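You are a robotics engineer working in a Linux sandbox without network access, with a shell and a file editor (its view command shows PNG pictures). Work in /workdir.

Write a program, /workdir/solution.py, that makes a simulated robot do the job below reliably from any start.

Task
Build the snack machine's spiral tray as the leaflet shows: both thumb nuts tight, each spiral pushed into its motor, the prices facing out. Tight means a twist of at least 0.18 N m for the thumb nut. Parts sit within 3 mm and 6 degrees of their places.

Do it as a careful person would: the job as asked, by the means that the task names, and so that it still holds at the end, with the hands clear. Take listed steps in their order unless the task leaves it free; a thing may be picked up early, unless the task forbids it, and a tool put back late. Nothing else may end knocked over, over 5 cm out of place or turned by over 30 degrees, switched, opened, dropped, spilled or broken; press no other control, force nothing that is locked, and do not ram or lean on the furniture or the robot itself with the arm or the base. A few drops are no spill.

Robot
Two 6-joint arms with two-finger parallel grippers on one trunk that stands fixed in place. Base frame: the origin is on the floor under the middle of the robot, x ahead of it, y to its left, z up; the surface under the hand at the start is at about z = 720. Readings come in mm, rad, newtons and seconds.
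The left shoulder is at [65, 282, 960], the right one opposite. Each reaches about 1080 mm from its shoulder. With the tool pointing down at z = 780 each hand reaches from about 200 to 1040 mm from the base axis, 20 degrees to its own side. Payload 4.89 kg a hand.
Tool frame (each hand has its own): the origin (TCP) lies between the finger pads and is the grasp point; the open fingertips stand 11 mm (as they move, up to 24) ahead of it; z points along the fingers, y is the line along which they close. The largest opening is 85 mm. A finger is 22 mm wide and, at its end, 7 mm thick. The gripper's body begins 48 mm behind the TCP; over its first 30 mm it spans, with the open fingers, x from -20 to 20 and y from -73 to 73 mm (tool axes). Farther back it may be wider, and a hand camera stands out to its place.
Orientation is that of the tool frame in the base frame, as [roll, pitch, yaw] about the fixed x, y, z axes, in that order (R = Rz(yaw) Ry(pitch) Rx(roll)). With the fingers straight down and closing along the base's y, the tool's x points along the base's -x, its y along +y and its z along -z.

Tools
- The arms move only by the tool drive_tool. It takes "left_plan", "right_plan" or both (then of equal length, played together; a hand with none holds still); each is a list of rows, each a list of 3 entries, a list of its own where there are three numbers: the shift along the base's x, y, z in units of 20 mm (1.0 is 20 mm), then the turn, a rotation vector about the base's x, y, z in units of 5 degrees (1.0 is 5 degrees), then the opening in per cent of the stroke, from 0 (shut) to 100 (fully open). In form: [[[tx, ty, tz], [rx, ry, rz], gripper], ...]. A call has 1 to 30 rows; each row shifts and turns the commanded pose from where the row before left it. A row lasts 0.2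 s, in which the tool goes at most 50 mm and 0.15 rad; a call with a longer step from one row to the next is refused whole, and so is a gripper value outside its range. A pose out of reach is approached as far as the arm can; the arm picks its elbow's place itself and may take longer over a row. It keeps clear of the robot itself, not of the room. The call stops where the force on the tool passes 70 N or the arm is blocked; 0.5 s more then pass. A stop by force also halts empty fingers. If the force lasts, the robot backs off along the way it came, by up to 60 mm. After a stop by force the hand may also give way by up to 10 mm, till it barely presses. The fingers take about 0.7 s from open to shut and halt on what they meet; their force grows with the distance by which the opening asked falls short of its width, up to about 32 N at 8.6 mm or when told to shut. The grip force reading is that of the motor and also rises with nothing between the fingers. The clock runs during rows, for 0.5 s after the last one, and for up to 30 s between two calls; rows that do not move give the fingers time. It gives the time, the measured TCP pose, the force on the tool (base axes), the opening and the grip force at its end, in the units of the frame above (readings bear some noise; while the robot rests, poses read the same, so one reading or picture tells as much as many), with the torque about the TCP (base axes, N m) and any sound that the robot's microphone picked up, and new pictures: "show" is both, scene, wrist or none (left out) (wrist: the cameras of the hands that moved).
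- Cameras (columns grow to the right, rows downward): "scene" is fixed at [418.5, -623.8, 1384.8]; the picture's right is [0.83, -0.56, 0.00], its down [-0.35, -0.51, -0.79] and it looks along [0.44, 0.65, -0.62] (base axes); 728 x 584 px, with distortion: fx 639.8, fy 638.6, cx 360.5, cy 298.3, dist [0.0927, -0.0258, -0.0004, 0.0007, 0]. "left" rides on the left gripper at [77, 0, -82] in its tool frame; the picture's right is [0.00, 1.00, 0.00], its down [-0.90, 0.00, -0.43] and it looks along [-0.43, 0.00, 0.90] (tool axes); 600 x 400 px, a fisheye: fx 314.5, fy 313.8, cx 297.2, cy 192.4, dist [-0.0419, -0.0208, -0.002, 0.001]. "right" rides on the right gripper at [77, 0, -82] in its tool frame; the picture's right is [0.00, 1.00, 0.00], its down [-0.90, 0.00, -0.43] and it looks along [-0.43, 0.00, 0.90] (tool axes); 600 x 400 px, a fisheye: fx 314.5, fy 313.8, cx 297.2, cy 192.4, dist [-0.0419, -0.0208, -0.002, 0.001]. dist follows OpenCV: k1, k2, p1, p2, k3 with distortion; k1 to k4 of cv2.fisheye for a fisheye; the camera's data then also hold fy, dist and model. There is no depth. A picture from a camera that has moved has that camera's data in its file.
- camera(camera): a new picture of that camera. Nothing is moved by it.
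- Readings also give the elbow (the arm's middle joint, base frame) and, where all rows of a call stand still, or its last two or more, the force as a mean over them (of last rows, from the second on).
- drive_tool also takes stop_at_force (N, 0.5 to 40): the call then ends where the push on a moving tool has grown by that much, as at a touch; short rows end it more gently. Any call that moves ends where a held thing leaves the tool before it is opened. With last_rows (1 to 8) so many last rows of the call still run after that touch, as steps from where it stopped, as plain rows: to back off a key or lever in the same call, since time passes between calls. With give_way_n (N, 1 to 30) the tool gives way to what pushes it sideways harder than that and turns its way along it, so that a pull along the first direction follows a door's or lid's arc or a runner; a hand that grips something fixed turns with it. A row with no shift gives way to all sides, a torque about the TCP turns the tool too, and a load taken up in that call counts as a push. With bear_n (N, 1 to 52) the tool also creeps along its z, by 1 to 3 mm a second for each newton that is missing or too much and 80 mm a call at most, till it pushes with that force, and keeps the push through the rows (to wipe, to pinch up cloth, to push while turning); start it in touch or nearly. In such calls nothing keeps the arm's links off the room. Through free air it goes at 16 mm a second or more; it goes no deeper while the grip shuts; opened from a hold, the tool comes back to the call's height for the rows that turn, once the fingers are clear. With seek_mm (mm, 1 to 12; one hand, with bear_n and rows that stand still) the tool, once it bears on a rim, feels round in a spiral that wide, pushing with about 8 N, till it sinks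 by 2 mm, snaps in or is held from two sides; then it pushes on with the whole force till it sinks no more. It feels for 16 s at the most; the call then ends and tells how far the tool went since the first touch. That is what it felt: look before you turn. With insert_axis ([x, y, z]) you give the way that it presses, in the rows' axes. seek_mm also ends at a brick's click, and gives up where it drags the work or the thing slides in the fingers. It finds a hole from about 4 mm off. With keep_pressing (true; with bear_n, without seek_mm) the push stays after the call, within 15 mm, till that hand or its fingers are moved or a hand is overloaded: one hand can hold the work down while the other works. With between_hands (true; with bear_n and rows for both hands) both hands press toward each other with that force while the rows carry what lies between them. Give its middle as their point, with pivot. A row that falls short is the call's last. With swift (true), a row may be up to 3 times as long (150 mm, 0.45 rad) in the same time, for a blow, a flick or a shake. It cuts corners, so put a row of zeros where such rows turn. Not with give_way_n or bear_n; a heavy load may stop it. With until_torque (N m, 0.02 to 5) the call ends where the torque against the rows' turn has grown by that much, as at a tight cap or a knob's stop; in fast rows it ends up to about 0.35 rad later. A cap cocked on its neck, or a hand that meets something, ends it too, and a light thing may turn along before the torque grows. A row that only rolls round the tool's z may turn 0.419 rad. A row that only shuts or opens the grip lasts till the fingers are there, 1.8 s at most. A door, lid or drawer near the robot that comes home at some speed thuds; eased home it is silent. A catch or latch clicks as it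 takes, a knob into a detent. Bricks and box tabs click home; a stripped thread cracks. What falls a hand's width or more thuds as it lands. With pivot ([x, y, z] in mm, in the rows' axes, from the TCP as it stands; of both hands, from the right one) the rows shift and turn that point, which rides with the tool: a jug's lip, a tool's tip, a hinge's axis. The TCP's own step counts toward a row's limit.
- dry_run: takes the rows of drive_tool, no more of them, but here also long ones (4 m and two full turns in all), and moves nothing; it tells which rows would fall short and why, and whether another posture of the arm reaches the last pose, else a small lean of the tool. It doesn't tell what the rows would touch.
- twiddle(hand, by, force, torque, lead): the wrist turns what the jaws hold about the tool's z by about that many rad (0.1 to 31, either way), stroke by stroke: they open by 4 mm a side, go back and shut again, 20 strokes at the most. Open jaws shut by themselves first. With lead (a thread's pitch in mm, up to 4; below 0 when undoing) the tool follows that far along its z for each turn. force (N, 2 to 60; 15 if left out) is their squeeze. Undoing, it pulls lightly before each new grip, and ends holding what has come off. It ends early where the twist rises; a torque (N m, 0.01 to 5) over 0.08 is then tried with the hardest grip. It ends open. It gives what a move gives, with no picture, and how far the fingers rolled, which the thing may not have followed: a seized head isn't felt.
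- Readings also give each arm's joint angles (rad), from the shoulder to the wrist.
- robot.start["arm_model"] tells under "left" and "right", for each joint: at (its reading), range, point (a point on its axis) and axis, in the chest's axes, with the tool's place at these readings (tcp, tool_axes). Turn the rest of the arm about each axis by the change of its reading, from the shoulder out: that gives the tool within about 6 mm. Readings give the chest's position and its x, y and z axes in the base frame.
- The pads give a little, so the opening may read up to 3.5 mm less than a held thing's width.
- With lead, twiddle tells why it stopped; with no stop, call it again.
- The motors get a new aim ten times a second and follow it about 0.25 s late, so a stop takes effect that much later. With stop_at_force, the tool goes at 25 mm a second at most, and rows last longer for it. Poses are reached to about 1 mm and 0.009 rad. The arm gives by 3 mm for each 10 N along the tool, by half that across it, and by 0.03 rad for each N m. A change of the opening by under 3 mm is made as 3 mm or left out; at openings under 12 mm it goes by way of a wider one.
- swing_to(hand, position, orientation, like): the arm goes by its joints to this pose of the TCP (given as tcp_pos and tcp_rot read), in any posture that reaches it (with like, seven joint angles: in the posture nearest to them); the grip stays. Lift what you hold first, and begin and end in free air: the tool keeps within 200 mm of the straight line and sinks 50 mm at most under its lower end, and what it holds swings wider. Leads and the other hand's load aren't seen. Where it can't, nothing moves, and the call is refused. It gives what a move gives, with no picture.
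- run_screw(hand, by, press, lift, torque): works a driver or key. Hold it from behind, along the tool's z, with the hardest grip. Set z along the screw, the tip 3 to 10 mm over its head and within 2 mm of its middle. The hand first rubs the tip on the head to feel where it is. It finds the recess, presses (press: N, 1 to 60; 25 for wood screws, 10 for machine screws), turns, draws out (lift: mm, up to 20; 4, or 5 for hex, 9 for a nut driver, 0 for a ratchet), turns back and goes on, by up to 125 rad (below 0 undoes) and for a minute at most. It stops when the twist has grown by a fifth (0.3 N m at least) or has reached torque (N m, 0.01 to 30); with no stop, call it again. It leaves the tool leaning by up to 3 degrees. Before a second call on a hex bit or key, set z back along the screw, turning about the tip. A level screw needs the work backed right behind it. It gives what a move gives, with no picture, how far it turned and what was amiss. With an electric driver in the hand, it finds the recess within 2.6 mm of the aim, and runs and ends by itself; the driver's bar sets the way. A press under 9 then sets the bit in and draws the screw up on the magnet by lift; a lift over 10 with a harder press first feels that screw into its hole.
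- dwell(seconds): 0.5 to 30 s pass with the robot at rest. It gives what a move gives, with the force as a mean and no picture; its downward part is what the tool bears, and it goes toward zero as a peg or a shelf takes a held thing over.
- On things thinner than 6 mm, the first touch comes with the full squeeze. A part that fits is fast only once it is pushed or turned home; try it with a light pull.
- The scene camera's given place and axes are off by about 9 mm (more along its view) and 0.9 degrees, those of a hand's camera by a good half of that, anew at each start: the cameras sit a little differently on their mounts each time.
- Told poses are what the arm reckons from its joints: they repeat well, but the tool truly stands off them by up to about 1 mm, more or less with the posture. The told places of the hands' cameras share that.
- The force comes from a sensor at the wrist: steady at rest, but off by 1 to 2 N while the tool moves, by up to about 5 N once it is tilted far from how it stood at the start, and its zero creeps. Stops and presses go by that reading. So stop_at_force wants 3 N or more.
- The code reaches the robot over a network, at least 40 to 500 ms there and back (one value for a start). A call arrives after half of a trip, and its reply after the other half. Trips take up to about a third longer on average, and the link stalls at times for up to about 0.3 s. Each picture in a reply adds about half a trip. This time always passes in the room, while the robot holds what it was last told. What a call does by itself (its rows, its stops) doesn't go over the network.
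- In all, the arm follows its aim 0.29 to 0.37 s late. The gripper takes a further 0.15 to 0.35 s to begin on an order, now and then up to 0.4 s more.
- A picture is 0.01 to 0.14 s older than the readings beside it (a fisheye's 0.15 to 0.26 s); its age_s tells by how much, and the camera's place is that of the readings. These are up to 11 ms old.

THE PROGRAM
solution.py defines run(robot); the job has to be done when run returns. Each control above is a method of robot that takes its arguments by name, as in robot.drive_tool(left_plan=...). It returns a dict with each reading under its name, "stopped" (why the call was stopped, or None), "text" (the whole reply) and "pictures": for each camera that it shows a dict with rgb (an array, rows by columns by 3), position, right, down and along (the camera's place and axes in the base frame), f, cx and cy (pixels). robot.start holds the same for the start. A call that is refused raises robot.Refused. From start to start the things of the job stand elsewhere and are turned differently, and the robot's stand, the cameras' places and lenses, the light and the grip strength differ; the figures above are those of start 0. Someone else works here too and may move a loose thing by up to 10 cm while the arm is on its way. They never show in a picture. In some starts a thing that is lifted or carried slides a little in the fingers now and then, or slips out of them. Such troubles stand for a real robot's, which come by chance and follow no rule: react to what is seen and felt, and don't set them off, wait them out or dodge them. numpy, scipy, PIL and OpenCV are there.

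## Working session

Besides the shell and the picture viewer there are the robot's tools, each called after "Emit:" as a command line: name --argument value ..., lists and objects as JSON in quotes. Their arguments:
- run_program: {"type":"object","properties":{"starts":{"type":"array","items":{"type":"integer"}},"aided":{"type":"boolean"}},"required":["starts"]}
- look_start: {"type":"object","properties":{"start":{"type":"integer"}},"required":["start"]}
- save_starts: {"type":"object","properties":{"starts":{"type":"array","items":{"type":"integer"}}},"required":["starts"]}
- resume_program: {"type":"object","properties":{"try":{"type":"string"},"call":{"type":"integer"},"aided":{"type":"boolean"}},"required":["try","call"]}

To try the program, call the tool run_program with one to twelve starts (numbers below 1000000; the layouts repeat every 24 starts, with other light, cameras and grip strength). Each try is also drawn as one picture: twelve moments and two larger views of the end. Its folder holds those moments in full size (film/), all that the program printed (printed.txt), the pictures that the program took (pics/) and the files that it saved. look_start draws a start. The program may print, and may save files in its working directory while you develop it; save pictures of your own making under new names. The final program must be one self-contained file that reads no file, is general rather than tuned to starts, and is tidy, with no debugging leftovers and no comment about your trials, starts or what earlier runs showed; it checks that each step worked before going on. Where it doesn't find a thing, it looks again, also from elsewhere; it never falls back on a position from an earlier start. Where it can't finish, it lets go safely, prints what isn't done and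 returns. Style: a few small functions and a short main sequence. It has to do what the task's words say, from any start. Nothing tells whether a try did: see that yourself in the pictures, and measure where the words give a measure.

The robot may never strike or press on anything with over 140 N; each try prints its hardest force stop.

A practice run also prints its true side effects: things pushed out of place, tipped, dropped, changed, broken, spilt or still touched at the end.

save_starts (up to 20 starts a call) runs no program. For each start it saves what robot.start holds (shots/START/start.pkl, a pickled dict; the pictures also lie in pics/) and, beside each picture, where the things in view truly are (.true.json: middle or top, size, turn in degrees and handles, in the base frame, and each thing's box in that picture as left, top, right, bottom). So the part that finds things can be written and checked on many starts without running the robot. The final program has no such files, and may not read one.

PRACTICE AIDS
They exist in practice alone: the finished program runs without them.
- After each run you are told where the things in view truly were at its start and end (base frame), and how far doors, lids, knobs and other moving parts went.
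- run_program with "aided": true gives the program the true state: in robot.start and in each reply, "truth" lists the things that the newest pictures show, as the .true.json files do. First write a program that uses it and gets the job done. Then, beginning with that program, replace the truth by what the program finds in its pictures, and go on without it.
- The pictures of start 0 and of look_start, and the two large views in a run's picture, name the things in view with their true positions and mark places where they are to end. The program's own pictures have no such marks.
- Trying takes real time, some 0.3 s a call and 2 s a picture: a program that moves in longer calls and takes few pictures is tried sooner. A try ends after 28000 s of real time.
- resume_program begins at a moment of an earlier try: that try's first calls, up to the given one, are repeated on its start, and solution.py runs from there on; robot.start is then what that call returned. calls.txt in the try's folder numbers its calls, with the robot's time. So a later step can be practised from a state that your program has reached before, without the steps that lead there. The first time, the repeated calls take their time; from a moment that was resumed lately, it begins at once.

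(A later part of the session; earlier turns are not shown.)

```bash
cd /workdir && grep -n -E "INJECTED|Trouble|Not done|built|===" runs/025_start6/printed.txt | cut -c1-170 | head -60; echo; sed -n 1,75p runs/025_start6/printed.txt | cut -c1-190
```

```text
25:  81 c40 p19 === install bar [ 0.  0. 12.]
33: 146 c57 p22 INJECTED DROP at [708.7 148.3 895.7]
37:Trouble: the left arm did not arrive (the held thing left the tool).
61: 218 c93 p37 === install bar [ 0.  0. 12.]
66:Trouble: the bar has been moved.
90: 340 c135 p55 === install bar [ 0.  0. 12.]
95:Trouble: the bar has been moved.
119: 460 c176 p73 === install bar [ 0.  0. 12.]
124:Trouble: the bar has been moved.
148: 583 c217 p91 === install bar [ 0.  0. 12.]
153:Trouble: the bar has been moved.
177: 704 c258 p109 === install bar [ 0.  0. 12.]
182:Trouble: the bar has been moved.
206: 824 c299 p127 === install bar [ 0.  0. 12.]
211:Trouble: the bar has been moved.
212:Not done: the same step failed again and again. Still to fit: motor, motor, motor, motor, bar, nut, nut, spiral, spiral, spiral, spiral, divider, divider, divider, bl

  41 c21 p10 calibrate 9 shots mount [ 1.7 -2.   6.   0.2  0.4 -0.1] res 0.18 
  81 c40 p19 calibrate 8 shots mount [ 1.8  3.3  4.5 -0.4 -0.1 -0.4] res 0.17 
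  81 c40 p19 tray tra 0.71 [-0.   0.   0.2  0.1 -0.1  0. ]; tra 0.73 [-0.1  0.4  0.   0.1 -0.1  0.1]; tra 0.73 [-0.1  0.4  0.   0.1 -0.1  0.1] tray[810.3 176.2 720. ] y0.1 up1.00
  81 c40 p19 survey 
    tray[810.3 176.2 720. ] y0.1 up1.00
    leaflet[1010.8  178.2  718.2] y2.0 up1.00
    bar[632.3 127.  725.4] y13.0 up1.00
    divider[ 704.3 -122.5  753.9] y88.1 up1.00
    divider[ 669.5 -121.5  754.1] y88.1 up1.00
    divider[ 634.9 -119.8  753.1] y88.2 up1.00
    blue tag[894.2 -46.1 743.3] y12.4 up1.00
    purple tag[ 951.9 -125.6  743.4] y12.3 up1.00
    orange tag[ 912.7 -134.3  743.9] y12.1 up1.00
    green tag[932.9 -37.5 743.2] y12.3 up1.00
    motor[ 731.9 -252.3  747.4] y152.9 up1.00
    motor[ 831.7 -270.   747.5] y152.2 up1.00
    motor[ 810.9 -186.   747.5] y-46.2 up1.00
    motor[792.6 -61.1 747.2] y-22.5 up1.00
    nut[963.6  75.8 726.9] y0.0 up1.00
    nut[1049.7 -183.8  726.7] y-0.0 up1.00
    spiral[641.  530.5 750.4] y-89.4 up0.91
    spiral[720.4 532.2 750.8] y-88.6 up0.99
    spiral[800.7 533.1 750.6] y-88.9 up0.99
    spiral[881.  534.7 750.1] y-89.0 up1.00 [51s]
  81 c40 p19 === install bar [ 0.  0. 12.]
 119 c44 p21 examine (bar[632.7 126.8 726.4] y12.9 up1.00, 0.56) moved [ 0.4 -0.1  1.   0.1 -0.1 -0.1]
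 119 c44 p21 plan hop 1.2 left w30 goal[ 0.  0. 12.] y0 tilt 5 at [ 0.  -0.  19.8] 
 129 c47 p22 bar above 0.55 [0.8 0.7 0.  0.  0.  0.1]
 137 c52 p22 settle [636.7 128.3 761.6] err [-0.5  0.1 -0.1 -0.4 -0.1 -0.3] 
 139 c53 p22 feel [ -1.4  -0.3 -15.3] left -0.0 F [ 0.3 -0.1  0.5] M [0. 3. 1.] gap 39.2 
 142 c55 p22 jaws gap 30.8 F [ 0.1 -0.6  1.2] 
 146 c57 p22 read  heard: thud, thud 
 146 c57 p22 INJECTED DROP at [708.7 148.3 895.7]
 148 c58 p22 read  heard: thud 
 148 c58 p22 jaws gap 0.0 F [-0.1 -0.3  0.4] 
 148 c58 p22 put_down bar[707.7 147.9 726.4] y13.1 up1.00 
Trouble: the left arm did not arrive (the held thing left the tool).
 191 c83 p33 tray tra 0.63 [ 0. -0. -0.  0.  0.  0.]; tra 0.63 [ 0.1 -0.  -0.1  0.   0.   0. ]; tra 0.63 [ 0.1 -0.  -0.1  0.   0.   0. ] tray[810.4 176.1 719.9] y0.1 up1.00
 218 c93 p37 search (bar[707.9 148.5 719.7] y179.8 up-0.35, 0.55) [16s]
 218 c93 p37 survey 
    tray[810.4 176.1 719.9] y0.1 up1.00
    leaflet[1010.1  178.4  718.8] y2.0 up1.00
    bar[707.9 152.5 719.8] y179.8 up-0.35
    divider[ 704.5 -122.7  752.7] y88.3 up1.00
    divider[ 669.5 -121.2  752.9] y88.2 up1.00
    divider[ 634.7 -120.5  752.9] y88.0 up1.00
    blue tag[894.1 -46.  743.5] y12.0 up1.00
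    purple tag[ 952.6 -125.5  742.7] y12.1 up1.00
    orange tag[ 913.  -133.9  743.4] y12.0 up1.00
    green tag[933.5 -37.3 742.7] y12.3 up1.00
    motor[ 732.1 -252.1  746.7] y152.7 up1.00
    motor[ 831.8 -269.9  747.2] y152.5 up1.00
    motor[ 811.1 -185.7  747.1] y-47.0 up1.00
    motor[792.6 -60.8 747.1] y-22.4 up1.00
    nut[963.7  75.7 726.5] y0.0 up1.00
    nut[1049.8 -183.7  726.6] y-0.0 up1.00
    spiral[720.  532.2 750.3] y-88.5 up0.99
    spiral[640.5 531.  750.1] y-89.0 up0.97
    spiral[800.4 533.1 750.1] y-89.0 up0.99
    spiral[880.3 534.3 750.4] y-88.9 up0.99 [26s]
 218 c93 p37 === install bar [ 0.  0. 12.]
 263 c99 p39 tray tra 0.70 [-0.   0.   0.1  0.   0.1  0. ]; tra 0.70 [-0.1  0.1  0.   0.   0.1  0. ]; tra 0.70 [-0.1  0.1  0.   0.   0.1  0. ] tray[810.3 176.2 720. ] y0.1 up1.00
 263 c99 p39 examine (bar[708.2 147.5 720.7] y179.9 up-0.35, 0.50) moved [ 0.3 -5.   0.7  0.   0.  -0. ]
 263 c99 p39 plan hop 13.0 right w12 goal[ 0.  0. 12.] y0 >> hop 0.5 left w30 goal[ 0.  0. 12.] y0 at [-0.   0.  19.8] tilt 20 at [29.5 48.6  0. ] [5s]
 279 c102 p40 bar above 0.00 [-0.7 -0.2  0.   0.  -0.  -0. ]
Trouble: the bar has been moved.
 323 c127 p51 tray tra 0.63 [ 0.   0.   0.1  0.1  0.  -0. ]; tra 0.63 [ 0.1  0.  -0.   0.1  0.  -0.1]; tra 0.64 [ 0.1  0.  -0.1  0.1  0.  -0.1] tray[810.4 176.3 720. ] y0.1 up1.00
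 340 c135 p55 search (bar[709.  211.8 721.7] y-179.6 up0.59, 0.43) [19s]
 340 c135 p55 survey 
    tray[810.4 176.3 720. ] y0.1 up1.00
    leaflet[1009.7  178.   719.9] y1.8 up1.00
    bar[708.1 149.8 720. ] y179.9 up-0.35
    divider[ 704.9 -122.4  752.5] y88.1 up1.00
    divider[ 669.7 -121.1  753.5] y88.0 up1.00
    divider[ 634.9 -120.5  752.6] y87.9 up1.00
```

```bash
cd /workdir && for s in 5 8 9 12 15 17 18 20 21 23 31; do echo "--- $s"; grep -n -E "INJECTED|Trouble|Not done|built|shove|crack|thud" runs/025_start$s/printed.txt | cut -c1-150 | head -24; done
```

```text
--- 5
31:Trouble: something is in the way of the fingers.
123: 542 c243 p72 read stopped in row 8 (right hand): the held thing left the tool; the commanded pose is now the heard: thud 
126:Trouble: the right arm did not arrive (stopped in row 8 (right hand): the held thing left the tool; the commanded pose is now the measured one).
174: 796 c345 p103 read  heard: thud 
175: 796 c345 p103 INJECTED DROP at [767.8 193.  895.8]
178:Trouble: the left arm did not arrive (the held thing left the tool).
361:Trouble: there is no purple tag that can be brought to its place.
377:Trouble: the jaws missed the purple tag.
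392:Trouble: the jaws missed the purple tag.
407:Trouble: the jaws missed the purple tag.
422:Trouble: the jaws missed the purple tag.
515:2876 c1142 p321 INJECTED DROP at [ 892.7 -131.   824.7]
518:Trouble: the right arm did not arrive (the held thing left the tool).
617:The tray is built.
--- 8
116: 496 c254 p64 INJECTED DROP at [719.7 176.7 812.3]
119:Trouble: the left arm did not arrive (the held thing left the tool).
147: 613 c305 p82 INJECTED DROP at [807.6 158.6 889.7]
150:Trouble: the left arm did not arrive (the held thing left the tool).
234:1287 c475 p129 INJECTED DROP at [759.7 447.  826.6]
237:Trouble: the left arm did not arrive (the held thing left the tool).
317:1630 c642 p175 INJECTED DROP at [710.1 163.8 896. ]
320:Trouble: the left arm did not arrive (the held thing left the tool).
441:The tray is built.
--- 9
78: 332 c156 p45 INJECTED DROP at [ 897.1 -207.9  832.9]
81:Trouble: the right arm did not arrive (the held thing left the tool).
134: 597 c269 p75 INJECTED DROP at [ 855.6 -280.1  805.7]
137:Trouble: the right arm did not arrive (the held thing left the tool).
246:1443 c505 p134 read  heard: thud 
247:1443 c505 p134 INJECTED DROP at [682.1 111.7 848. ]
250:Trouble: the left arm did not arrive (the held thing left the tool).
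275:1572 c556 p152 INJECTED DROP at [683.6  99.7 829. ]
278:Trouble: the left arm did not arrive (the held thing left the tool).
312:Trouble: the spiral has been moved.
494:The tray is built.
--- 12
32: 133 c51 p22 INJECTED DROP at [589.1  94.4 805.1]
35:Trouble: the right arm did not arrive (the held thing left the tool).
86: 332 c134 p49 INJECTED DROP at [ 573.1 -172.5  832.7]
89:Trouble: the left arm did not arrive (the held thing left the tool).
132: 572 c221 p76 read  heard: thud 
133: 572 c221 p76 INJECTED DROP at [793.1 244.7 859.6]
136:Trouble: the left arm did not arrive (the held thing left the tool).
314:Trouble: the left arm did not arrive (stopped in row 5 (left hand): the held thing left the tool; the commanded pose is now the measured one).
382:Trouble: the left arm did not arrive (stopped in row 5 (left hand): the held thing left the tool; the commanded pose is now the measured one).
415:2370 c823 p236 INJECTED DROP at [ 688.5 -150.2  853.4]
418:Trouble: the left arm did not arrive (the held thing left the tool).
450:2567 c904 p261 INJECTED DROP at [ 757.6 -146.7  853.3]
453:Trouble: the right arm did not arrive (the held thing left the tool).
524:2976 c1073 p311 INJECTED DROP at [ 866.7 -107.8  825.8]
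527:Trouble: the right arm did not arrive (the held thing left the tool).
561:The tray is built.
--- 15
91: 400 c194 p52 read  heard: thud 
92: 400 c194 p52 INJECTED DROP at [822.7 -13.1 895.5]
95:Trouble: the right arm did not arrive (the held thing left the tool).
176: 936 c368 p95 INJECTED DROP at [ 858.4 -291.7  808.2]
179:Trouble: the right arm did not arrive (the held thing left the tool).
401:The tray is built.
--- 17
116: 524 c243 p64 INJECTED DROP at [776.4 180.  811.8]
119:Trouble: the left arm did not arrive (the held thing left the tool).
180: 946 c365 p98 INJECTED DROP at [ 625.8 -258.3  807.9]
183:Trouble: the left arm did not arrive (the held thing left the tool).
380:The tray is built.
--- 18
297:1604 c642 p154 INJECTED DROP at [ 901.2 -190.   829.3]
300:Trouble: the right arm did not arrive (the held thing left the tool).
328:Trouble: the green tag is out of reach.
338:Trouble: the green tag is out of reach.
348:Trouble: the green tag is out of reach.
358:Trouble: the green tag is out of reach.
368:Trouble: the green tag is out of reach.
378:Trouble: the green tag is out of reach.
388:Trouble: the green tag is out of reach.
389:Not done: the same step failed again and again. Still to fit: green tag
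--- 20
197:1188 c414 p100 INJECTED DROP at [757.8 428.4 827. ]
200:Trouble: the left arm did not arrive (the held thing left the tool).
315:1712 c673 p165 INJECTED DROP at [586.7 263.3 848.6]
318:Trouble: the right arm did not arrive (the held thing left the tool).
396:The tray is built.
--- 21
146:Trouble: the nut has been moved.
345:The tray is built.
--- 23
49:Trouble: the bar does not go in.
141: 595 c280 p75 INJECTED DROP at [ 925.3 -260.6  832.4]
144:Trouble: the right arm did not arrive (the held thing left the tool).
278:Trouble: the spiral is out of reach.
295:Trouble: the spiral is out of reach.
312:Trouble: the spiral is out of reach.
329:Trouble: the spiral is out of reach.
346:Trouble: the spiral is out of reach.
363:Trouble: the spiral is out of reach.
380:Trouble: the spiral is out of reach.
381:Not done: the same step failed again and again. Still to fit: spiral, divider, divider, divider, blue tag, purple tag, orange tag, green tag
--- 31
31:Trouble: the jaws missed the bar.
62: 262 c102 p40 read  heard: thud 
63: 262 c102 p40 INJECTED DROP at [683.7 154.7 894.9]
66:Trouble: the left arm did not arrive (the held thing left the tool).
98: 441 c159 p62 INJECTED DROP at [612.5 147.8 805.1]
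101:Trouble: the left arm did not arrive (the held thing left the tool).
137:Trouble: the right arm did not arrive (stopped in row 5 (right hand): the held thing left the tool; the commanded pose is now the measured one).
219:Trouble: the right arm did not arrive (stopped in row 5 (right hand): the held thing left the tool; the commanded pose is now the measured one).
504:The tray is built.
```

```bash
cd /workdir && sed -n 335,470p runs/025_start5/printed.txt | cut -c1-210
```

```text
1848 c681 p191 examine (divider[ 690.4 -150.6  753.7] y81.5 up1.00, 0.66) moved [-0.4 -0.3  1.  -0.  -0.   0.2]
1848 c681 p191 plan hop 2.6 left w4 goal[-12. -75.  32.] y180 tilt 0 at [ 0.  -0.  39.8] 
1855 c683 p192 divider above 0.63 [ 0.5 -0.1 -0.   0.   0.   0. ]
1862 c688 p192 settle [ 690.9 -150.6  813.5] err [-0.9 -0.2 -0.3 -0.1 -0.1  0.1] 
1864 c689 p192 feel [  0.   -0.  -19.7] left 0.2 F [-0.7  0.1  0.2] M [  3. -12.   2.] gap 12.7 
1865 c690 p192 jaws gap 4.0 F [-0.7  0.2  0. ] 
1871 c693 p193 sight div 0.70 [ 0.   0.2  0.  -0.   0.  -0.1]; div 0.69 [ 0.9  0.2  1.2 -0.1  2.  -0.1]; tra 0.67 [-0.   0.   0.4  0.   0.   0. ]; tra 0.71 [-0.1  0.6  0.5  0.  -0.   0.1]; tra 0.69 [-0.1  0.5  
1873 c695 p194 sight div 0.67 [ 0.   0.1  0.  -0.   0.   0. ]; div 0.74 [ 4.3  0.1  0.8 -0.1 -0.8  0. ]; tra 0.70 [-0.  -0.   0.7  0.  -0.   0. ]; tra 0.74 [-0.2 -0.3  0.6  0.  -0.  -0. ]; tra 0.74 [-0.2 -0.2  
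1877 c698 p194 settle [686.2 122.8 819.5] err [0.2 0.  0.2 0.2 0.  0. ] 
1881 c699 p194 feel [ -0.   -0.  -33.2] left 5.3 F [-1.7 -0.1  1. ] M [  2. -19.   1.] gap 4.0 
1889 c705 p196 tray tra 0.62 [ 0.  -0.   0.4  0.1 -0.   0. ]; tra 0.63 [ 0.2 -0.1  0.3  0.1 -0.   0. ]; tra 0.60 [ 0.1 -0.   0.1  0.1  0.   0. ] tray[702.5 196.9 720.3] y-3.6 up1.00
1889 c705 p196 examine (divider[685.9 123.1 752.1] y176.5 up1.00, 0.71) moved [ 0.   0.3 -0.2 -0.  -0.   0.1]
1889 c705 p196 === install blue tag [-108.   112.5   22. ]
1907 c711 p198 examine (blue tag[898.5 -40.9 743.7] y-4.6 up1.00, 0.51) moved [-0.7  0.6  0.6  0.  -0.   0.2]
1907 c711 p198 plan hop 1.6 right w5 goal[-108.   112.5   22. ] y0 tilt 15 at [ 0.  -3.8 25.9] 
1910 c713 p199 blue tag above 0.51 [-0.1  0.3  0.   0.   0.  -0.4]
1916 c717 p199 settle [898.1 -44.4 791.6] err [-0.2  0.1 -0.1  0.3 -0.  -0. ] 
1918 c718 p199 feel [ -0.    0.  -21.9] left -0.1 F [-0.7 -0.8  0.3] M [ 8. -9. -3.] gap 13.7 
1919 c719 p199 jaws gap 4.8 F [-0.8 -0.8 -0.2] 
1925 c722 p200 sight blu 0.62 [-0.1  0.4 -0.  -0.   0.  -0. ]; blu 0.62 [-0.5  0.4  0.2 -0.   0.2 -0. ]; tra 0.71 [-0.   0.   0.4  0.   0.  -0. ]; tra 0.78 [-0.3  0.4 -0.1  0.   0.  -0.2]; tra 0.46 [-4.6 -2.1 -
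1927 c724 p201 sight blu 0.60 [ 0.   0.2  0.  -0.   0.  -0. ]; blu 0.61 [ 0.1  0.2  0.2 -0.   0.1 -0. ]; tra 0.73 [-0.  -0.  -0.4  0.   0.   0. ]; tra 0.73 [-0.  -0.2 -0.1  0.   0.   0. ]; tra 0.67 [-0.3 -0.3 -
1933 c729 p201 settle [601.7 312.8 787.7] err [-0.4 -0.5 -0.1  0.1  0.1  0. ] 
1937 c730 p201 feel [ -0.   -0.  -25.9] left 5.7 F [-0.6 -0.7  0. ] M [ 13. -11.  -3.] gap 4.8 
1951 c736 p203 tray tra 0.72 [ 0.  -0.   0.9 -0.   0.1  0. ]; tra 0.73 [0.2 0.1 0.9 0.  0.1 0.1]; tra 0.73 [0.2 0.1 0.8 0.  0.1 0.1] tray[702.4 197.3 720.9] y-3.6 up1.00
1951 c736 p203 examine (blue tag[601.8 315.7 742.5] y-3.5 up1.00, 0.64) moved [ 0.1 -0.7 -0.5 -0.  -0.   0.1]
1951 c736 p203 === install purple tag [-108.    37.5   22. ]
Trouble: there is no purple tag that can be brought to its place.
1983 c759 p214 tray tra 0.64 [ 0.  -0.   0.1  0.1  0.1  0. ]; tra 0.66 [ 0.3 -0.6 -0.1  0.1  0.   0. ]; tra 0.67 [ 0.3 -0.5 -0.1  0.1  0.   0. ] tray[702.7 196.7 719.9] y-3.6 up1.00
1983 c759 p214 survey 
    tray[702.7 196.7 719.9] y-3.6 up1.00
    leaflet[983.5 164.8 719.1] y2.1 up1.00
    purple tag[ 924.  -132.5  726.6] y177.7 up0.87
    orange tag[ 891.5 -130.7  743.1] y-4.5 up1.00
    green tag[938.8 -44.2 742.7] y-4.8 up1.00 [9s]
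1983 c759 p214 === install purple tag [-108.    37.5   22. ]
2005 c764 p216 examine (purple tag[ 925.7 -131.2  727.6] y175.7 up0.87, 0.20) moved [ 1.7  1.3  1.   0.  -0.  -2. ]
2017 c768 p218 examine (purple tag[ 926.2 -133.6  726.9] y176.0 up0.87, 0.24) moved [ 2.2 -1.1  0.4 -0.  -0.  -1.8]
2017 c768 p218 search (purple tag[ 915.1 -131.4  735.5] y174.7 up0.34, 0.66) [12s]
2017 c768 p218 plan hop 13.0 right w52 goal[-108.    37.5   22. ] y0 >> hop 0.7 left w5 goal[-108.    37.5   22. ] y0 at [ 0.   0.  23.9] tilt 15 at [20.4  0.  13.4] [4s]
2040 c770 p219 purple tag above 0.50 [ 0.8  0.4 -0.   0.  -0.  -0.7]
2047 c775 p219 settle [ 921.6 -131.3  781.2] err [-0.2  0.2  0.1  0.3  0.1  0.2] 
2049 c776 p219 feel [ -0.   -0.1 -22.1] left 0.1 F [-0.4 -1.7 -0.2] M [22. -2.  5.] gap 60.8 
Trouble: the jaws missed the purple tag.
2085 c802 p230 tray tra 0.67 [ 0.   0.   0.1  0.1  0.1 -0. ]; tra 0.68 [ 0.1  0.2 -0.   0.1  0.  -0. ]; tra 0.68 [0.1 0.2 0.1 0.1 0.  0. ] tray[702.8 196.9 720. ] y-3.6 up1.00
2112 c812 p234 search (purple tag[ 913.9 -132.   736.4] y171.2 up0.27, 0.55) [13s]
2112 c812 p234 survey 
    tray[702.8 196.9 720. ] y-3.6 up1.00
    leaflet[983.1 164.9 719.6] y2.0 up1.00
    purple tag[ 914.  -131.9  736. ] y171.1 up0.27
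    orange tag[ 891.6 -130.7  743.7] y-4.6 up1.00
    green tag[938.9 -44.2 743.3] y-4.9 up1.00 [16s]
2112 c812 p234 === install purple tag [-108.    37.5   22. ]
2138 c816 p236 examine (purple tag[ 913.8 -132.   736.2] y171.5 up0.27, 0.56) moved [-0.2 -0.   0.2  0.  -0.   0.3]
2138 c816 p236 plan hop 16.5 right w52 goal[-108.    37.5   22. ] y0 >> hop 0.7 left w5 goal[-108.    37.5   22. ] y0 at [ 0.   0.  23.9] tilt 15 at [20.8 -0.  11.7] [4s]
2145 c818 p237 purple tag above 0.54 [ 1.9  0.1 -0.  -0.  -0.   0.1]
2152 c823 p237 settle [ 921.3 -131.5  781.3] err [-0.1 -0.4 -0.2 -0.1  0.2  0.2] 
2154 c824 p237 feel [ -0.   -0.4 -21.7] left 0.6 F [-0.4 -0.9 -0.1] M [11. -1.  4.] gap 61.2 
Trouble: the jaws missed the purple tag.
2190 c850 p248 tray tra 0.65 [-0.  0.  0.  0. -0. -0.]; tra 0.65 [-0.2  0.1  0.2  0.1  0.   0. ]; tra 0.66 [-0.2  0.1  0.2  0.1 -0.   0. ] tray[702.6 197.  720.2] y-3.6 up1.00
2217 c860 p252 search (purple tag[ 914.3 -133.1  735.5] y173.6 up0.32, 0.56) [12s]
2217 c860 p252 survey 
    tray[702.6 197.  720.2] y-3.6 up1.00
    leaflet[983.3 164.7 719.7] y1.8 up1.00
    purple tag[ 914.3 -133.2  735.4] y173.7 up0.32
    orange tag[ 892.  -131.3  743.8] y-4.5 up1.00
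    green tag[939.1 -44.9 743.5] y-4.7 up1.00 [15s]
2217 c860 p252 === install purple tag [-108.    37.5   22. ]
2242 c864 p254 examine (purple tag[ 914.1 -133.3  735.7] y173.6 up0.32, 0.65) moved [-0.3 -0.1  0.2  0.  -0.  -0.1]
2242 c864 p254 plan hop 16.3 right w52 goal[-108.    37.5   22. ] y0 >> hop 0.7 left w5 goal[-108.    37.5   22. ] y0 at [ 0.   0.  23.9] tilt 28 at [22.8 -0.   8.3] [5s]
2250 c866 p255 purple tag above 0.55 [ 0.8  0.6  0.  -0.  -0.   0.1]
2257 c871 p255 settle [ 915.5 -132.3  781.9] err [-1.1 -0.3  0.  -0.1 -0.  -0.3] 
2259 c872 p255 feel [ -0.   -0.2 -22. ] left -0.1 F [-0.6 -2.2 -0.2] M [27. -4. 14.] gap 61.2 
Trouble: the jaws missed the purple tag.
2295 c898 p266 tray tra 0.66 [-0.  -0.  -0.   0.1  0.  -0. ]; tra 0.66 [-0.1 -0.1  0.   0.1  0.  -0. ]; tra 0.66 [-0.1 -0.1  0.1  0.1  0.  -0. ] tray[702.5 196.9 720. ] y-3.6 up1.00
2322 c908 p270 search (purple tag[ 914.8 -137.2  735.8] y174.7 up0.33, 0.57) [13s]
2322 c908 p270 survey 
    tray[702.5 196.9 720. ] y-3.6 up1.00
    leaflet[983.1 164.6 719.9] y1.9 up1.00
    purple tag[ 914.7 -137.2  735.7] y175.1 up0.33
    orange tag[ 892.3 -131.6  743.9] y-4.5 up1.00
    green tag[939.3 -45.  743.5] y-4.6 up1.00 [15s]
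2322 c908 p270 === install purple tag [-108.    37.5   22. ]
2347 c912 p272 examine (purple tag[ 914.6 -137.3  735.8] y175.3 up0.33, 0.65) moved [-0.1 -0.1  0.1 -0.  -0.   0.3]
2347 c912 p272 plan hop 12.8 right w52 goal[-108.    37.5   22. ] y0 >> hop 0.7 left w5 goal[-108.    37.5   22. ] y0 at [ 0.   0.  23.9] tilt 15 at [20.5 -0.  13.1] [5s]
2355 c914 p273 purple tag above 0.60 [ 1.9  0.3  0.  -0.  -0.   0.2]
2360 c918 p273 settle [ 922.1 -137.5  781.5] err [-0.1 -0.  -0.7 -0.3  0.1 -0.1] 
2362 c919 p273 feel [  0.    0.  -21.3] left 0.0 F [-0.8 -1.8  0. ] M [26. -8.  6.] gap 61.2 
Trouble: the jaws missed the purple tag.
2399 c945 p284 tray tra 0.67 [ 0.   0.   0.1  0.1  0.1 -0. ]; tra 0.67 [ 0.2  0.1 -0.1  0.1  0.  -0. ]; tra 0.68 [ 0.1  0.1 -0.   0.1  0.  -0. ] tray[702.7 197.  719.9] y-3.7 up1.00
2426 c955 p288 search (purple tag[ 915.  -137.   735.8] y174.9 up0.32, 0.57) [14s]
2426 c955 p288 survey 
    tray[702.7 197.  719.9] y-3.7 up1.00
    leaflet[983.2 164.3 720.4] y1.8 up1.00
    purple tag[ 915.  -137.1  735.6] y175.0 up0.32
    orange tag[ 892.7 -131.5  743.8] y-4.3 up1.00
    green tag[939.6 -45.1 743.6] y-4.7 up1.00 [17s]
2426 c955 p288 === install purple tag [-108.    37.5   22. ]
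2453 c959 p290 examine (purple tag[ 914.8 -137.1  735.6] y175.0 up0.32, 0.67) moved [-0.1  0.  -0.  -0.  -0.  -0. ]
2453 c959 p290 plan hop 13.1 right w52 goal[-108.    37.5   22. ] y0 >> hop 0.7 left w5 goal[-108.    37.5   22. ] y0 at [-0.   0.  23.9] tilt 0 at [17.   0.  16.8] [6s]
2461 c961 p291 purple tag above 0.65 [ 3.1  0.2 -0.  -0.  -0.   0.1]
2467 c966 p291 settle [ 928.5 -137.4  779. ] err [ 0.1  0.2  0.3 -0.2 -0.1 -0.2] 
2469 c967 p291 feel [ -0.   -0.1 -22.3] left -0.3 F [-0.3 -0.9 -0.1] M [12. -3.  1.] gap 61.2 
2472 c969 p291 jaws gap 52.1 F [-0.1 -0.9  1.7] 
2485 c974 p293 in_hand pur 0.30 [ 0.1  0.7  0.   0.   0.  -0.1]; pur 0.66 [ 2.1  0.3  1.  -0.1 -0.5  0. ]; ..10..; pur 0.43 [ 2.4 -0.6 -1.3 -0.1 -7.7  0. ]; pur 0.43 [-0.2 -0.7 -4.3 -0.1  1.3 -0. ]; pur 0.41 [-
2491 c979 p293 settle [ 655.3   23.1 1035. ] err [ 0.7  0.2  0.8 -0.1  0.3 -0.4] 
2493 c980 p293 feel [ -7.8 -11.3 -18.4] left -0.9 F [ 0.7 -0.9  1.3] M [19. -3. -8.] gap 13.7 
2495 c981 p293 jaws gap 5.1 F [-0.9 -2.7  2. ] 
2512 c987 p294 sight pur 0.38 [ 0.1 -0.3  0.  -0.  -0.  -0. ]; pur 0.52 [ 0.7 -0.3  0.6 -0.   0.2 -0. ]; ..13..; pur 0.48 [ 4.4 -0.3 -8.1 -0.   3.2 -0. ]; tra 0.56 [-0.   0.   0.4 -0.1 -0.   0. ]; tra 0.64 [-0.
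2514 c989 p295 sight pur 0.35 [ 0.  -0.2  0.  -0.  -0.  -0. ]; pur 0.59 [ 7.6 -0.8 -6.3 -0.   4.3  0. ]; ..14..; tra 0.40 [-0.   0.   0.3 -0.  -0.   0. ]; tra 0.50 [-0.1  0.8  0.9  0.   0.   0.2]; tra 0.27 [ 0.
2523 c994 p295 settle [597.5 235.8 780.4] err [ 0.7 -0.1  0.   0.1  0.  -0.2] 
2525 c995 p295 feel [ -0.  -0. -26.] left 20.5 F [-0.8 -0.8  2. ] M [10. -9.  4.] gap 4.8 
2542 c996 p295 read  the left tool went since the first touch: [-0.9, 9.0, -4.1] 
2542 c996 p295 seek [596.7 244.9 770.8] F [ 5.7 -5.4  2.6] 
2543 c998 p296 sight pur 0.43 [ 0.   0.5  0.   0.  -0.   0. ]; pur 0.60 [ 4.4  0.2 -7.7 -0.  -4.7  0. ]; ..14..; tra 0.48 [ 0.  -0.   0.9  0.   0.  -0. ]; tra 0.48 [ 0.1 -0.1  0.8  0.   0.   0. ]; tra 0.42 [-1.
2552 c1003 p296 settle [596.5 236.2 777.7] err [-0.4 -0.6  0.2  0.  -0.3  0. ] 
2553 c1004 p296 feel [ -0.   -0.  -26.2] left 24.7 F [-0.1 -0.5  1.8] M [4. 2. 1.] gap 4.8 
2559 c1005 p296 read stopped in row 2 (left hand): it sank and bears again, or is held from two sides; the comm the left tool went since the first touch: [0.9, 2.8, -11.3] 
2559 c1005 p296 seek [597.2 238.6 764.9] F [-1.2 -0.3  1.5] 
2560 c1007 p297 sight pur 0.46 [ 0.   0.1  0.   0.   0.  -0. ]; pur 0.60 [ 6.8 -0.4 -5.9 -0.   1.  -0. ]; ..14..; tra 0.45 [-0.  -0.   0.8  0.   0.   0. ]; tra 0.48 [-0.1 -0.5  0.7  0.  -0.  -0. ]; tra 0.45 [-0
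2569 c1012 p297 settle [596.9 241.8 785.6] err [ 0.2  0.5  0.6 -0.1  0.  -0.1] 
2572 c1013 p297 feel [ -0.   -0.  -26.6] left 7.4 F [-0.8 -0.9  2.3] M [ 15. -16.   3.] gap 4.8 
2583 c1019 p299 tray tra 0.60 [ 0.  -0.   0.5 -0.  -0.1 -0. ]; tra 0.64 [ 0.1 -0.6  0.4 -0.  -0.  -0.1]; tra 0.58 [-0.2 -0.2  0.6  0.  -0.1  0.1] tray[702.7 197.2 720.4] y-3.6 up1.00
2583 c1019 p299 examine (purple tag[597.  241.5 742.1] y-3.8 up-1.00, 0.56) moved [ -0.2   0.2  -0.3 179.6 -11.6   0.1]
2583 c1019 p299 plan hop 9.5 left w52 goal[-108.    37.5   22. ] y0 >> hop 0.7 right w5 goal[-108.    37.5   22. ] y0 at [ 0.  -0.  23.9] tilt 0 at [  0.   -0.  -20.5] [9s]
2595 c1021 p300 purple tag above 0.48 [-0.2 -0.2 -0.  -0.  -0.   0. ]
2601 c1026 p300 settle [596.8 241.3 784.6] err [-0.8  0.2  0.4 -0.3 -0.1  0.3] 
2603 c1027 p300 feel [ -0.   -0.  -22.4] left 0.2 F [-0.2  0.1  0.8] M [ 4. -2. -1.] gap 60.8 
2605 c1029 p300 jaws gap 52.1 F [-0.2  0.3  1. ] 
2620 c1035 p302 in_hand pur 0.62 [-0.3  0.  -0.  -0.   0.   0. ]; pur 0.67 [-0.2 -0.  -0.6 -0.  -0.3  0. ] 
2627 c1040 p302 settle [614.4 -37.  998.4] err [-1.  -0.8 -0.1 -0.   0.3  0.1] 
2629 c1041 p302 feel [13.3 19.1 -0. ] left -0.5 F [-0.3 -6.   0.2] M [-3. -9. 46.] gap 14.1 
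2630 c1042 p302 jaws gap 4.8 F [ 0.  -6.2 -0.6] 
2647 c1048 p303 sight pur 0.40 [-0.   0.1 -0.  -0.   0.  -0. ]; pur 0.60 [-1.   0.2 -0.8 -0.   0.3 -0. ]; ..13..; pur 0.52 [-3.2  0.8  6.   0.   1.8  0. ]; tra 0.66 [-0.   0.  -0.5  0.  -0.  -0. ]; tra 0.72 [-0
2649 c1050 p304 sight pur 0.36 [-0.1  0.1 -0.   0.   0.  -0. ]; pur 0.58 [ 6.4 -0.4 -8.2  0.1  5.6 -0. ]; ..13..; pur 0.41 [-3.2 -3.9 -1.1  0.   5.8 -0. ]; tra 0.69 [ 0.   0.   0.3 -0.   0.   0. ]; tra 0.70 [ 0
2655 c1055 p304 settle [597.1 246.4 777.5] err [ 0.2  0.   0.4 -0.2 -0.1 -0.2] 
2657 c1056 p304 feel [ -0.   -0.  -26.4] left 21.3 F [-1.1 -0.9  0.1] M [ 15. -20.  -3.] gap 4.8 
```

```bash
cd /workdir && sed -n 470,617p runs/025_start5/printed.txt | cut -c1-200 | grep -v -E "^    |settle|jaws gap" | head -90; grep -n "purple" runs/025_start5/printed.txt | head -8 | cut -c1-120; sed -n 112,126p runs/025_start5/printed.txt | cut -c1-200
```

```text
2657 c1056 p304 feel [ -0.   -0.  -26.4] left 21.3 F [-1.1 -0.9  0.1] M [ 15. -20.  -3.] gap 4.8 
2666 c1057 p304 read stopped in row 2 (right hand): it sank and bears again, or is held from two sides; the com the right tool went since the first touch: [1.0, -0.5, -0.3] 
2666 c1057 p304 seek [598.6 245.3 772.5] F [-0.5 -0.8  0. ] 
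2668 c1059 p305 sight pur 0.35 [-0.   0.2 -0.   0.   0.  -0. ]; pur 0.47 [ 6.7 -0.4 -5.9  0.   7.8 -0. ]; ..13..; pur 0.00 [ 0.  0.  0. -0. -0.  0.]; tra 0.69 [-0.  -0.  -0.5  0.   0.  -0. ]; tra 0.70
2672 c1061 p305 feel [ -0.  -0. -26.] left 18.0 F [-0.5 -1.8  0.4] M [ 26. -13.  -4.] gap 4.8 
2684 c1062 p305 read  the right tool went since the first touch: [-0.5, -8.9, -1.6] 
2684 c1062 p305 seek [597.1 240.  769.3] F [8.9 4.1 6.2] 
2685 c1064 p306 sight pur 0.28 [-0.  -0.1  0.   0.   0.  -0. ]; pur 0.51 [ 7.8 -0.6 -7.5  0.1  8.2 -0.1]; ..13..; pur 0.00 [ 0.  0.  0. -0. -0. -0.]; tra 0.66 [-0.   0.   0.1 -0.  -0.  -0. ]; tra 0.71
2694 c1070 p306 feel [ -0.   -0.  -26.4] left 14.9 F [-0.5 -1.3  0.1] M [ 16. -13.  -5.] gap 4.8 
2705 c1071 p306 read  the right tool went since the first touch: [-0.6, -8.0, -1.3] 
2705 c1071 p306 seek [596.9 240.4 769.2] F [-1.4 -6.8  8.1] 
2707 c1073 p307 sight pur 0.35 [ 0.   0.3  0.   0.  -0.  -0. ]; pur 0.44 [-10.   -3.5  -1.9   0.  -17.7  -0. ]; ..13..; pur 0.49 [-0.6 -3.9 -0.6  0.  -1.5 -0. ]; tra 0.65 [-0.   0.  -0.2 -0.   0.  -0.
2714 c1077 p307 feel [ -0.  -0. -26.] left 9.9 F [-0.9 -0.7  0.6] M [ 4. -9.  1.] gap 4.8 
2729 c1083 p309 tray tra 0.60 [ 0.  -0.   0.3 -0.1  0.1  0. ]; tra 0.70 [ 0.4 -0.1  0.3 -0.   0.   0.2]; tra 0.37 [-6.   0.3 -0.6  0.   0.   0.1] tray[702.3 197.1 720.3] y-3.7 up1.00
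2729 c1083 p309 examine (purple tag[596.3 241.5 742.5] y178.5 up1.00, 0.22) moved [  -0.6    0.1    0.2   -0.1   -0.1 -177.8]
2736 c1087 p311 tray tra 0.61 [ 0.   0.   0.3  0.1  0.1 -0. ]; tra 0.62 [ 0.2 -0.1  0.1 -0.   0.1 -0.1]; tra 0.43 [-2.3  0.2  0.5 -0.   0.  -0.1] tray[702.6 197.  720.1] y-3.8 up1.00
2736 c1087 p311 examine (purple tag[599.  243.2 745.5] y174.0 up0.97, 0.27) moved [  1.7   1.6   3.1  18.   -9.2 176.2]
2736 c1087 p311 search (purple tag[613.7 238.9 735. ] y176.3 up-0.38, 0.65) [12s]
2736 c1087 p311 plan hop 12.5 left w52 goal[-108.    37.5   22. ] y0 >> hop 0.7 right w5 goal[-108.    37.5   22. ] y0 at [ 0.  -0.  23.9] tilt 1 at [-16.3   0.  -18. ] [7s]
2765 c1090 p312 purple tag above 0.54 [-0.  -0.  -0.  -0.  -0.   0.2]
2770 c1093 p312 feel [ -0.   -0.2 -22.2] left -0.5 F [-0.4 -0.8  1. ] M [12. -1. -2.] gap 60.8 
2784 c1100 p314 in_hand pur 0.58 [-0.4 -0.4 -0.  -0.   0.   0. ]; pur 0.75 [-0.7 -0.3 -0.4 -0.  -0.6  0. ] 
2792 c1106 p314 feel [ 10.3  14.6 -12.3] left 0.6 F [-0.8 -4.6 -0.8] M [ 42. -17.  23.] gap 14.1 
2810 c1112 p315 sight pur 0.40 [-0.   0.6 -0.  -0.  -0.  -0. ]; pur 0.62 [-1.6  0.7 -0.4  0.   0.4 -0. ]; ..13..; pur 0.39 [-3.2 -3.8  3.   0.   1.4 -0. ]; tra 0.64 [-0.   0.  -0.3 -0.  -0.  -0. ]; tr
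2812 c1114 p316 sight pur 0.37 [ 0.   0.3  0.  -0.   0.  -0. ]; pur 0.57 [ 2.3  0.3  2.5 -0.  10.4 -0.1]; ..13..; pur 0.50 [ 10.    1.   -5.4  -0.  -10.4   0. ]; tra 0.67 [ 0.   0.   0.2 -0.   0.   0.
2821 c1120 p316 feel [ -0.   -0.  -26.1] left 11.1 F [-0.3 -1.8 -0.2] M [26. -9. -4.] gap 4.8 
2833 c1121 p316 read  the right tool went since the first touch: [-1.0, -8.6, -0.9] 
2833 c1121 p316 seek [596.3 233.7 770.7] F [-0.4 -4.8  7.7] 
2848 c1127 p318 tray tra 0.68 [ 0.  -0.   0.2 -0.1  0.1  0. ]; tra 0.72 [ 0.1 -0.2  0.2 -0.1  0.   0.1]; tra 0.39 [-6.4  0.5 -0.5  0.   0.   0.3] tray[702.4 197.3 720.2] y-3.6 up1.00
2848 c1127 p318 examine (purple tag[595.5 240.8 744.9] y1.1 up1.00, 0.46) moved [-1.5 -0.7  2.8  5.3 -0.6  4.8]
2848 c1127 p318 === install orange tag [-108.   -37.5   22. ]
2860 c1131 p320 examine (orange tag[ 892.  -131.3  744.2] y-4.8 up1.00, 0.62) moved [-0.7  0.2  0.4  0.  -0.  -0.5]
2860 c1131 p320 plan hop 1.2 right w52 goal[-108.   -37.5   22. ] y0 tilt 0 at [-0.   0.  20.5] 
2862 c1133 p321 orange tag above 0.64 [ 0.5  0.3 -0.  -0.  -0.   0.5]
2871 c1139 p321 feel [ -0.   -0.  -22.4] left -0.4 F [-1.3 -1.2 -0.4] M [ 13. -18.  -1.] gap 61.2 
2876 c1142 p321 INJECTED DROP at [ 892.7 -131.   824.7]
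2878 c1143 p321 put_down orange tag[ 892.4 -131.1  744.2] y-4.3 up1.00 
Trouble: the right arm did not arrive (the held thing left the tool).
2912 c1168 p332 tray tra 0.60 [ 0.  -0.  -0.   0.1  0.   0. ]; tra 0.61 [-0.1 -0.4  0.1  0.1  0.   0.1]; tra 0.61 [-0.2 -0.4  0.2  0.1  0.   0.1] tray[702.3 196.8 720.1] y-3.6 up1.00
2940 c1179 p336 search (orange tag[ 892.2 -130.   743.8] y-4.4 up1.00, 0.66) [13s]
2940 c1179 p336 survey 
2940 c1179 p336 === install orange tag [-108.   -37.5   22. ]
2964 c1183 p338 examine (orange tag[ 891.7 -130.3  744.7] y-4.7 up1.00, 0.59) moved [-0.6 -0.3  0.9 -0.  -0.  -0.3]
2964 c1183 p338 plan hop 1.4 right w5 goal[-108.   -37.5   22. ] y0 tilt 2 at [ 0.  -0.1 23.9] 
2968 c1185 p339 orange tag above 0.53 [ 0.4 -0.3 -0.  -0.  -0.   0.2]
2976 c1191 p339 feel [ -0.7   0.1 -21.7] left 0.5 F [-0.9 -1.  -0.3] M [ 13. -11.  -1.] gap 14.4 
2984 c1195 p340 sight ora 0.59 [-0.   0.3  0.   0.   0.  -0. ]; ora 0.64 [-0.6  0.4  0.8  0.   0.3 -0. ]; tra 0.64 [-0.   0.   0.1  0.   0.  -0. ]; tra 0.70 [ 0.4  0.3 -0.2  0.   0.  -0.3]; tra 0.55 [
2986 c1197 p341 sight ora 0.58 [-0.   0.7 -0.  -0.  -0.  -0. ]; ora 0.50 [ 6.9  0.3 -7.1 -0.1  6.  -0.1]; tra 0.58 [-0.   0.  -0.  -0.  -0.1 -0. ]; tra 0.68 [-0.6  0.5 -0.   0.   0.   0.2]; tra 0.64 [
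2992 c1200 p341 feel [ -0.   -0.  -26.4] left 6.8 F [-0.9 -1.   0.9] M [  9. -16.   0.] gap 4.8 
3004 c1206 p343 tray tra 0.59 [ 0.  -0.   0.  -0.1  0.1  0. ]; tra 0.65 [ 0.3 -0.4  0.1 -0.1  0.1 -0. ]; tra 0.39 [-4.8 -1.  -0.5  0.1 -0.  -0.7] tray[702.4 197.1 720.1] y-3.7 up1.00
3004 c1206 p343 examine (orange tag[592.5 167.1 742.1] y-3.8 up1.00, 0.59) moved [ 0.3  0.4 -0.2 -0.  -0.  -0.1]
3004 c1206 p343 === install green tag [-108.  -112.5   22. ]
3017 c1211 p345 examine (green tag[938.6 -45.2 744. ] y-4.8 up1.00, 0.78) moved [-0.9 -0.3  0.5 -0.  -0.  -0. ]
3017 c1211 p345 plan hop 2.5 right w52 goal[-108.  -112.5   22. ] y0 tilt 15 at [-3.  -0.  22.6] 
3021 c1213 p346 green tag above 0.76 [-0.1  0.4 -0.  -0.  -0.   0.1]
3030 c1219 p346 feel [ -0.   -0.  -22.3] left -0.2 F [-1.4 -1.3  0.1] M [ 17. -18.   4.] gap 61.2 
3038 c1224 p347 sight gre 0.68 [-0.3  1.4 -0.   0.  -0.   0. ]; gre 0.80 [-1.4  1.2  1.  -0.  -0.5  0. ]; tra 0.68 [ 0.   0.   0.5  0.   0.1 -0. ]; tra 0.69 [ 0.4  0.1  0.2  0.   0.1 -0. ]; tra 0.55 [
3040 c1226 p348 sight gre 0.72 [-0.1  1.2 -0.   0.  -0.   0. ]; gre 0.77 [-0.9  1.1  0.9  0.  -0.2  0. ]; tra 0.66 [-0.   0.   0.6 -0.   0.  -0. ]; tra 0.66 [-0.1  0.   0.6 -0.   0.  -0. ]; tra 0.66 [
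3049 c1232 p348 feel [ -0.  -0. -26.] left 5.5 F [-0.6 -1.3  0.3] M [ 24. -17.   3.] gap 52.1 
3064 c1238 p350 tray tra 0.61 [-0.  0. -0. -0. -0. -0.]; tra 0.62 [-0.3  0.  -0.   0.  -0.  -0. ]; tra 0.51 [-2.2 -0.3  0.6  0.  -0.  -0.4] tray[702.4 197.3 720. ] y-3.8 up1.00
3064 c1238 p350 examine (green tag[587.2  91.7 742.2] y-3.8 up1.00, 0.58) moved [-0.  -0.4  0.4  0.   0.  -0.1]
3089 c1247 p354 tray tra 0.58 [ 0.  -0.   0.2 -0.  -0.1  0. ]; tra 0.59 [ 0.2 -0.2  0.1  0.  -0.1 -0. ]; tra 0.46 [-1.5  0.   0.4  0.  -0.1  0.1]; tra 0.60 [-0.5 -0.9  0.1  0.  -0.1  0.1] tray[702.6 1
3089 c1247 p354 spiral above 0.61 [-0.7 -1.   0.5 -2.3  1.  -0.1]
3089 c1247 p354 spiral above 0.57 [-0.5 -0.2  1.  -5.4  0.7 -0. ]
3089 c1247 p354 spiral above 0.58 [-0.1  0.4  0.4 -3.5  0.6 -0.1]
3089 c1247 p354 spiral above 0.58 [-0.5  1.2  0.8 -7.3  0.7 -0.5]
3089 c1247 p354 divider above 0.79 [-0.2  0.4 -0.2  0.7  0.1  0. ]
3089 c1247 p354 divider above 0.76 [ 0.3 -0.2 -0.2 -0.4  0.2  0. ]
3089 c1247 p354 divider above 0.73 [ 0.1  0.7 -0.2  0.6 -0.1  0.1]
3089 c1247 p354 blue tag above 0.64 [ 0.2 -1.3  0.6 -0.1  0.6  0.1]
3089 c1247 p354 purple tag above 0.65 [-0.1 -0.5  5.4 12.   0.2  0.6]
3089 c1247 p354 orange tag above 0.54 [0.3 0.4 0.7 0.1 2.5 0.1]
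3089 c1247 p354 green tag above 0.58 [ 0.7 -0.3  0.6  0.  -1.3 -0.8]
3089 c1247 p354 === install purple tag [-108.    37.5   22. ]
3105 c1251 p356 tray tra 0.60 [-0.  -0.   0.2 -0.  -0.   0. ]; tra 0.61 [-0.1 -0.1  0.1 -0.  -0.   0. ]; tra 0.40 [-5.7  0.2 -0.1  0.   0.   0.1] tray[702.5 197.  720.1] y-3.7 up1.00
3105 c1251 p356 examine (purple tag[595.7 240.8 745. ] y0.5 up1.00, 0.46) moved [-1.5 -0.7  3.   5.6  0.2  4.2]
3130 c1260 p360 tray tra 0.60 [ 0.   0.   0.1  0.  -0.1 -0. ]; tra 0.61 [ 0.1  0.1  0.1 -0.  -0.  -0. ]; tra 0.46 [-1.3  0.3  0.4  0.  -0.1  0.2] tray[702.6 197.1 720.1] y-3.8 up1.00
3130 c1260 p360 spiral above 0.61 [-0.6 -0.8  0.3 -3.7  0.7 -0.1]
3130 c1260 p360 spiral above 0.60 [-0.4 -0.1  0.6 -6.8  0.4 -0.1]
3130 c1260 p360 spiral above 0.59 [-0.1  0.3  0.2 -5.5  0.5 -0.1]
3130 c1260 p360 spiral above 0.61 [-0.4  1.3  0.8 -3.6  0.6 -0.6]
3130 c1260 p360 divider above 0.82 [-0.   0.5 -0.2  0.6 -0.1 -0.1]
3130 c1260 p360 divider above 0.74 [ 0.2 -0.2  0.1 -0.3  0.2  0.1]
3130 c1260 p360 divider above 0.76 [-0.   0.7  0.2  0.4  0.   0. ]
3130 c1260 p360 blue tag above 0.63 [ 0.1 -0.6 -0.   0.2  0.3  0.1]
3130 c1260 p360 orange tag above 0.55 [0.3 0.4 0.3 0.  1.8 0.1]
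3130 c1260 p360 green tag above 0.56 [ 0.5 -0.2  0.6  0.  -1.2 -0.7]
3130 c1260 p360 purple tag above 0.62 [ 0.3 -0.6  5.2 11.6 -1.7  0.5]
3130 c1260 p360 === install purple tag [-108.    37.5   22. ]
3143 c1264 p362 tray tra 0.62 [-0.  -0.   0.2 -0.  -0.   0. ]; tra 0.64 [-0.2 -0.1  0.1 -0.  -0.   0.1]; tra 0.42 [-5.9  0.2 -0.3 -0.  -0.   0. ] tray[702.4 197.1 720.1] y-3.7 up1.00
12:    purple tag[ 930.9 -134.7  743.6] y-4.7 up1.00
42:    purple tag[ 931.1 -134.6  743.5] y-5.1 up1.00
360:1951 c736 p203 === install purple tag [-108.    37.5   22. ]
361:Trouble: there is no purple tag that can be brought to its place.
366:    purple tag[ 924.  -132.5  726.6] y177.7 up0.87
369:1983 c759 p214 === install purple tag [-108.    37.5   22. ]
370:2005 c764 p216 examine (purple tag[ 925.7 -131.2  727.6] y175.7 up0.87, 0.20) moved [ 1.7  1.3  1.   0.  -0.  -2. ]
371:2017 c768 p218 examine (purple tag[ 926.2 -133.6  726.9] y176.0 up0.87, 0.24) moved [ 2.2 -1.1  0.4 -0.  -0.  -1.8]
 496 c223 p67 settle [795.1 148.3 813.1] err [-0.5  0.1  0.3  0.1  0.   0. ] 
 500 c224 p67 feel [ -0.   -0.  -29.3] left 5.3 F [-0.2 -0.9  0.3] M [ 8. -2. -3.] gap 27.9 
 518 c231 p69 tray tra 0.56 [-0.   0.   0.9 -0.1  0.2 -0. ]; tra 0.69 [-1.1  0.2  0.1 -0.   0.  -0. ]; tra 0.68 [-1.   0.2  0.1 -0.   0.  -0. ] tray[702.4 197.2 720.1] y-3.7 up1.00
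 518 c231 p69 examine (motor[795.  153.9 753.4] y-3.5 up1.00, 0.66) moved [ 0.2  0.3 -0.7  0.  -0.1  0.2]
 518 c231 p69 === install motor [  95.  -112.5   34. ]
 528 c235 p71 examine (motor[ 912.4 -238.   747.6] y-177.7 up1.00, 0.68) moved [ 0.1  0.3  0.5 -0.1 -0.1 -1. ]
 528 c235 p71 plan hop 0.9 right w28 goal[  95.  -112.5   34. ] y0 tilt 0 at [-0.   0.  25.5] 
 532 c237 p72 motor above 0.66 [ 0.4  0.2  0.  -0.   0.   0.7]
 533 c238 p72 settle [ 912.5 -237.8  805.1] err [ 0.1 -0.2 -0.2  0.1 -0.   0. ] 
 536 c239 p72 feel [  0.2   0.  -31.8] left 0.4 F [-0.1 -0.1  0.5] M [-2.  0. -3.] gap 37.2 
 538 c241 p72 jaws gap 27.9 F [-0.4 -0.5  0.3] 
 542 c243 p72 read stopped in row 8 (right hand): the held thing left the tool; the commanded pose is now the heard: thud 
 543 c244 p72 jaws gap 0.0 F [-0.2 -0.3 -0.6] 
 543 c244 p72 put_down motor[ 887.  -179.5  747.6] y-177.0 up1.00 
Trouble: the right arm did not arrive (stopped in row 8 (right hand): the held thing left the tool; the commanded pose is now the measured one).
```

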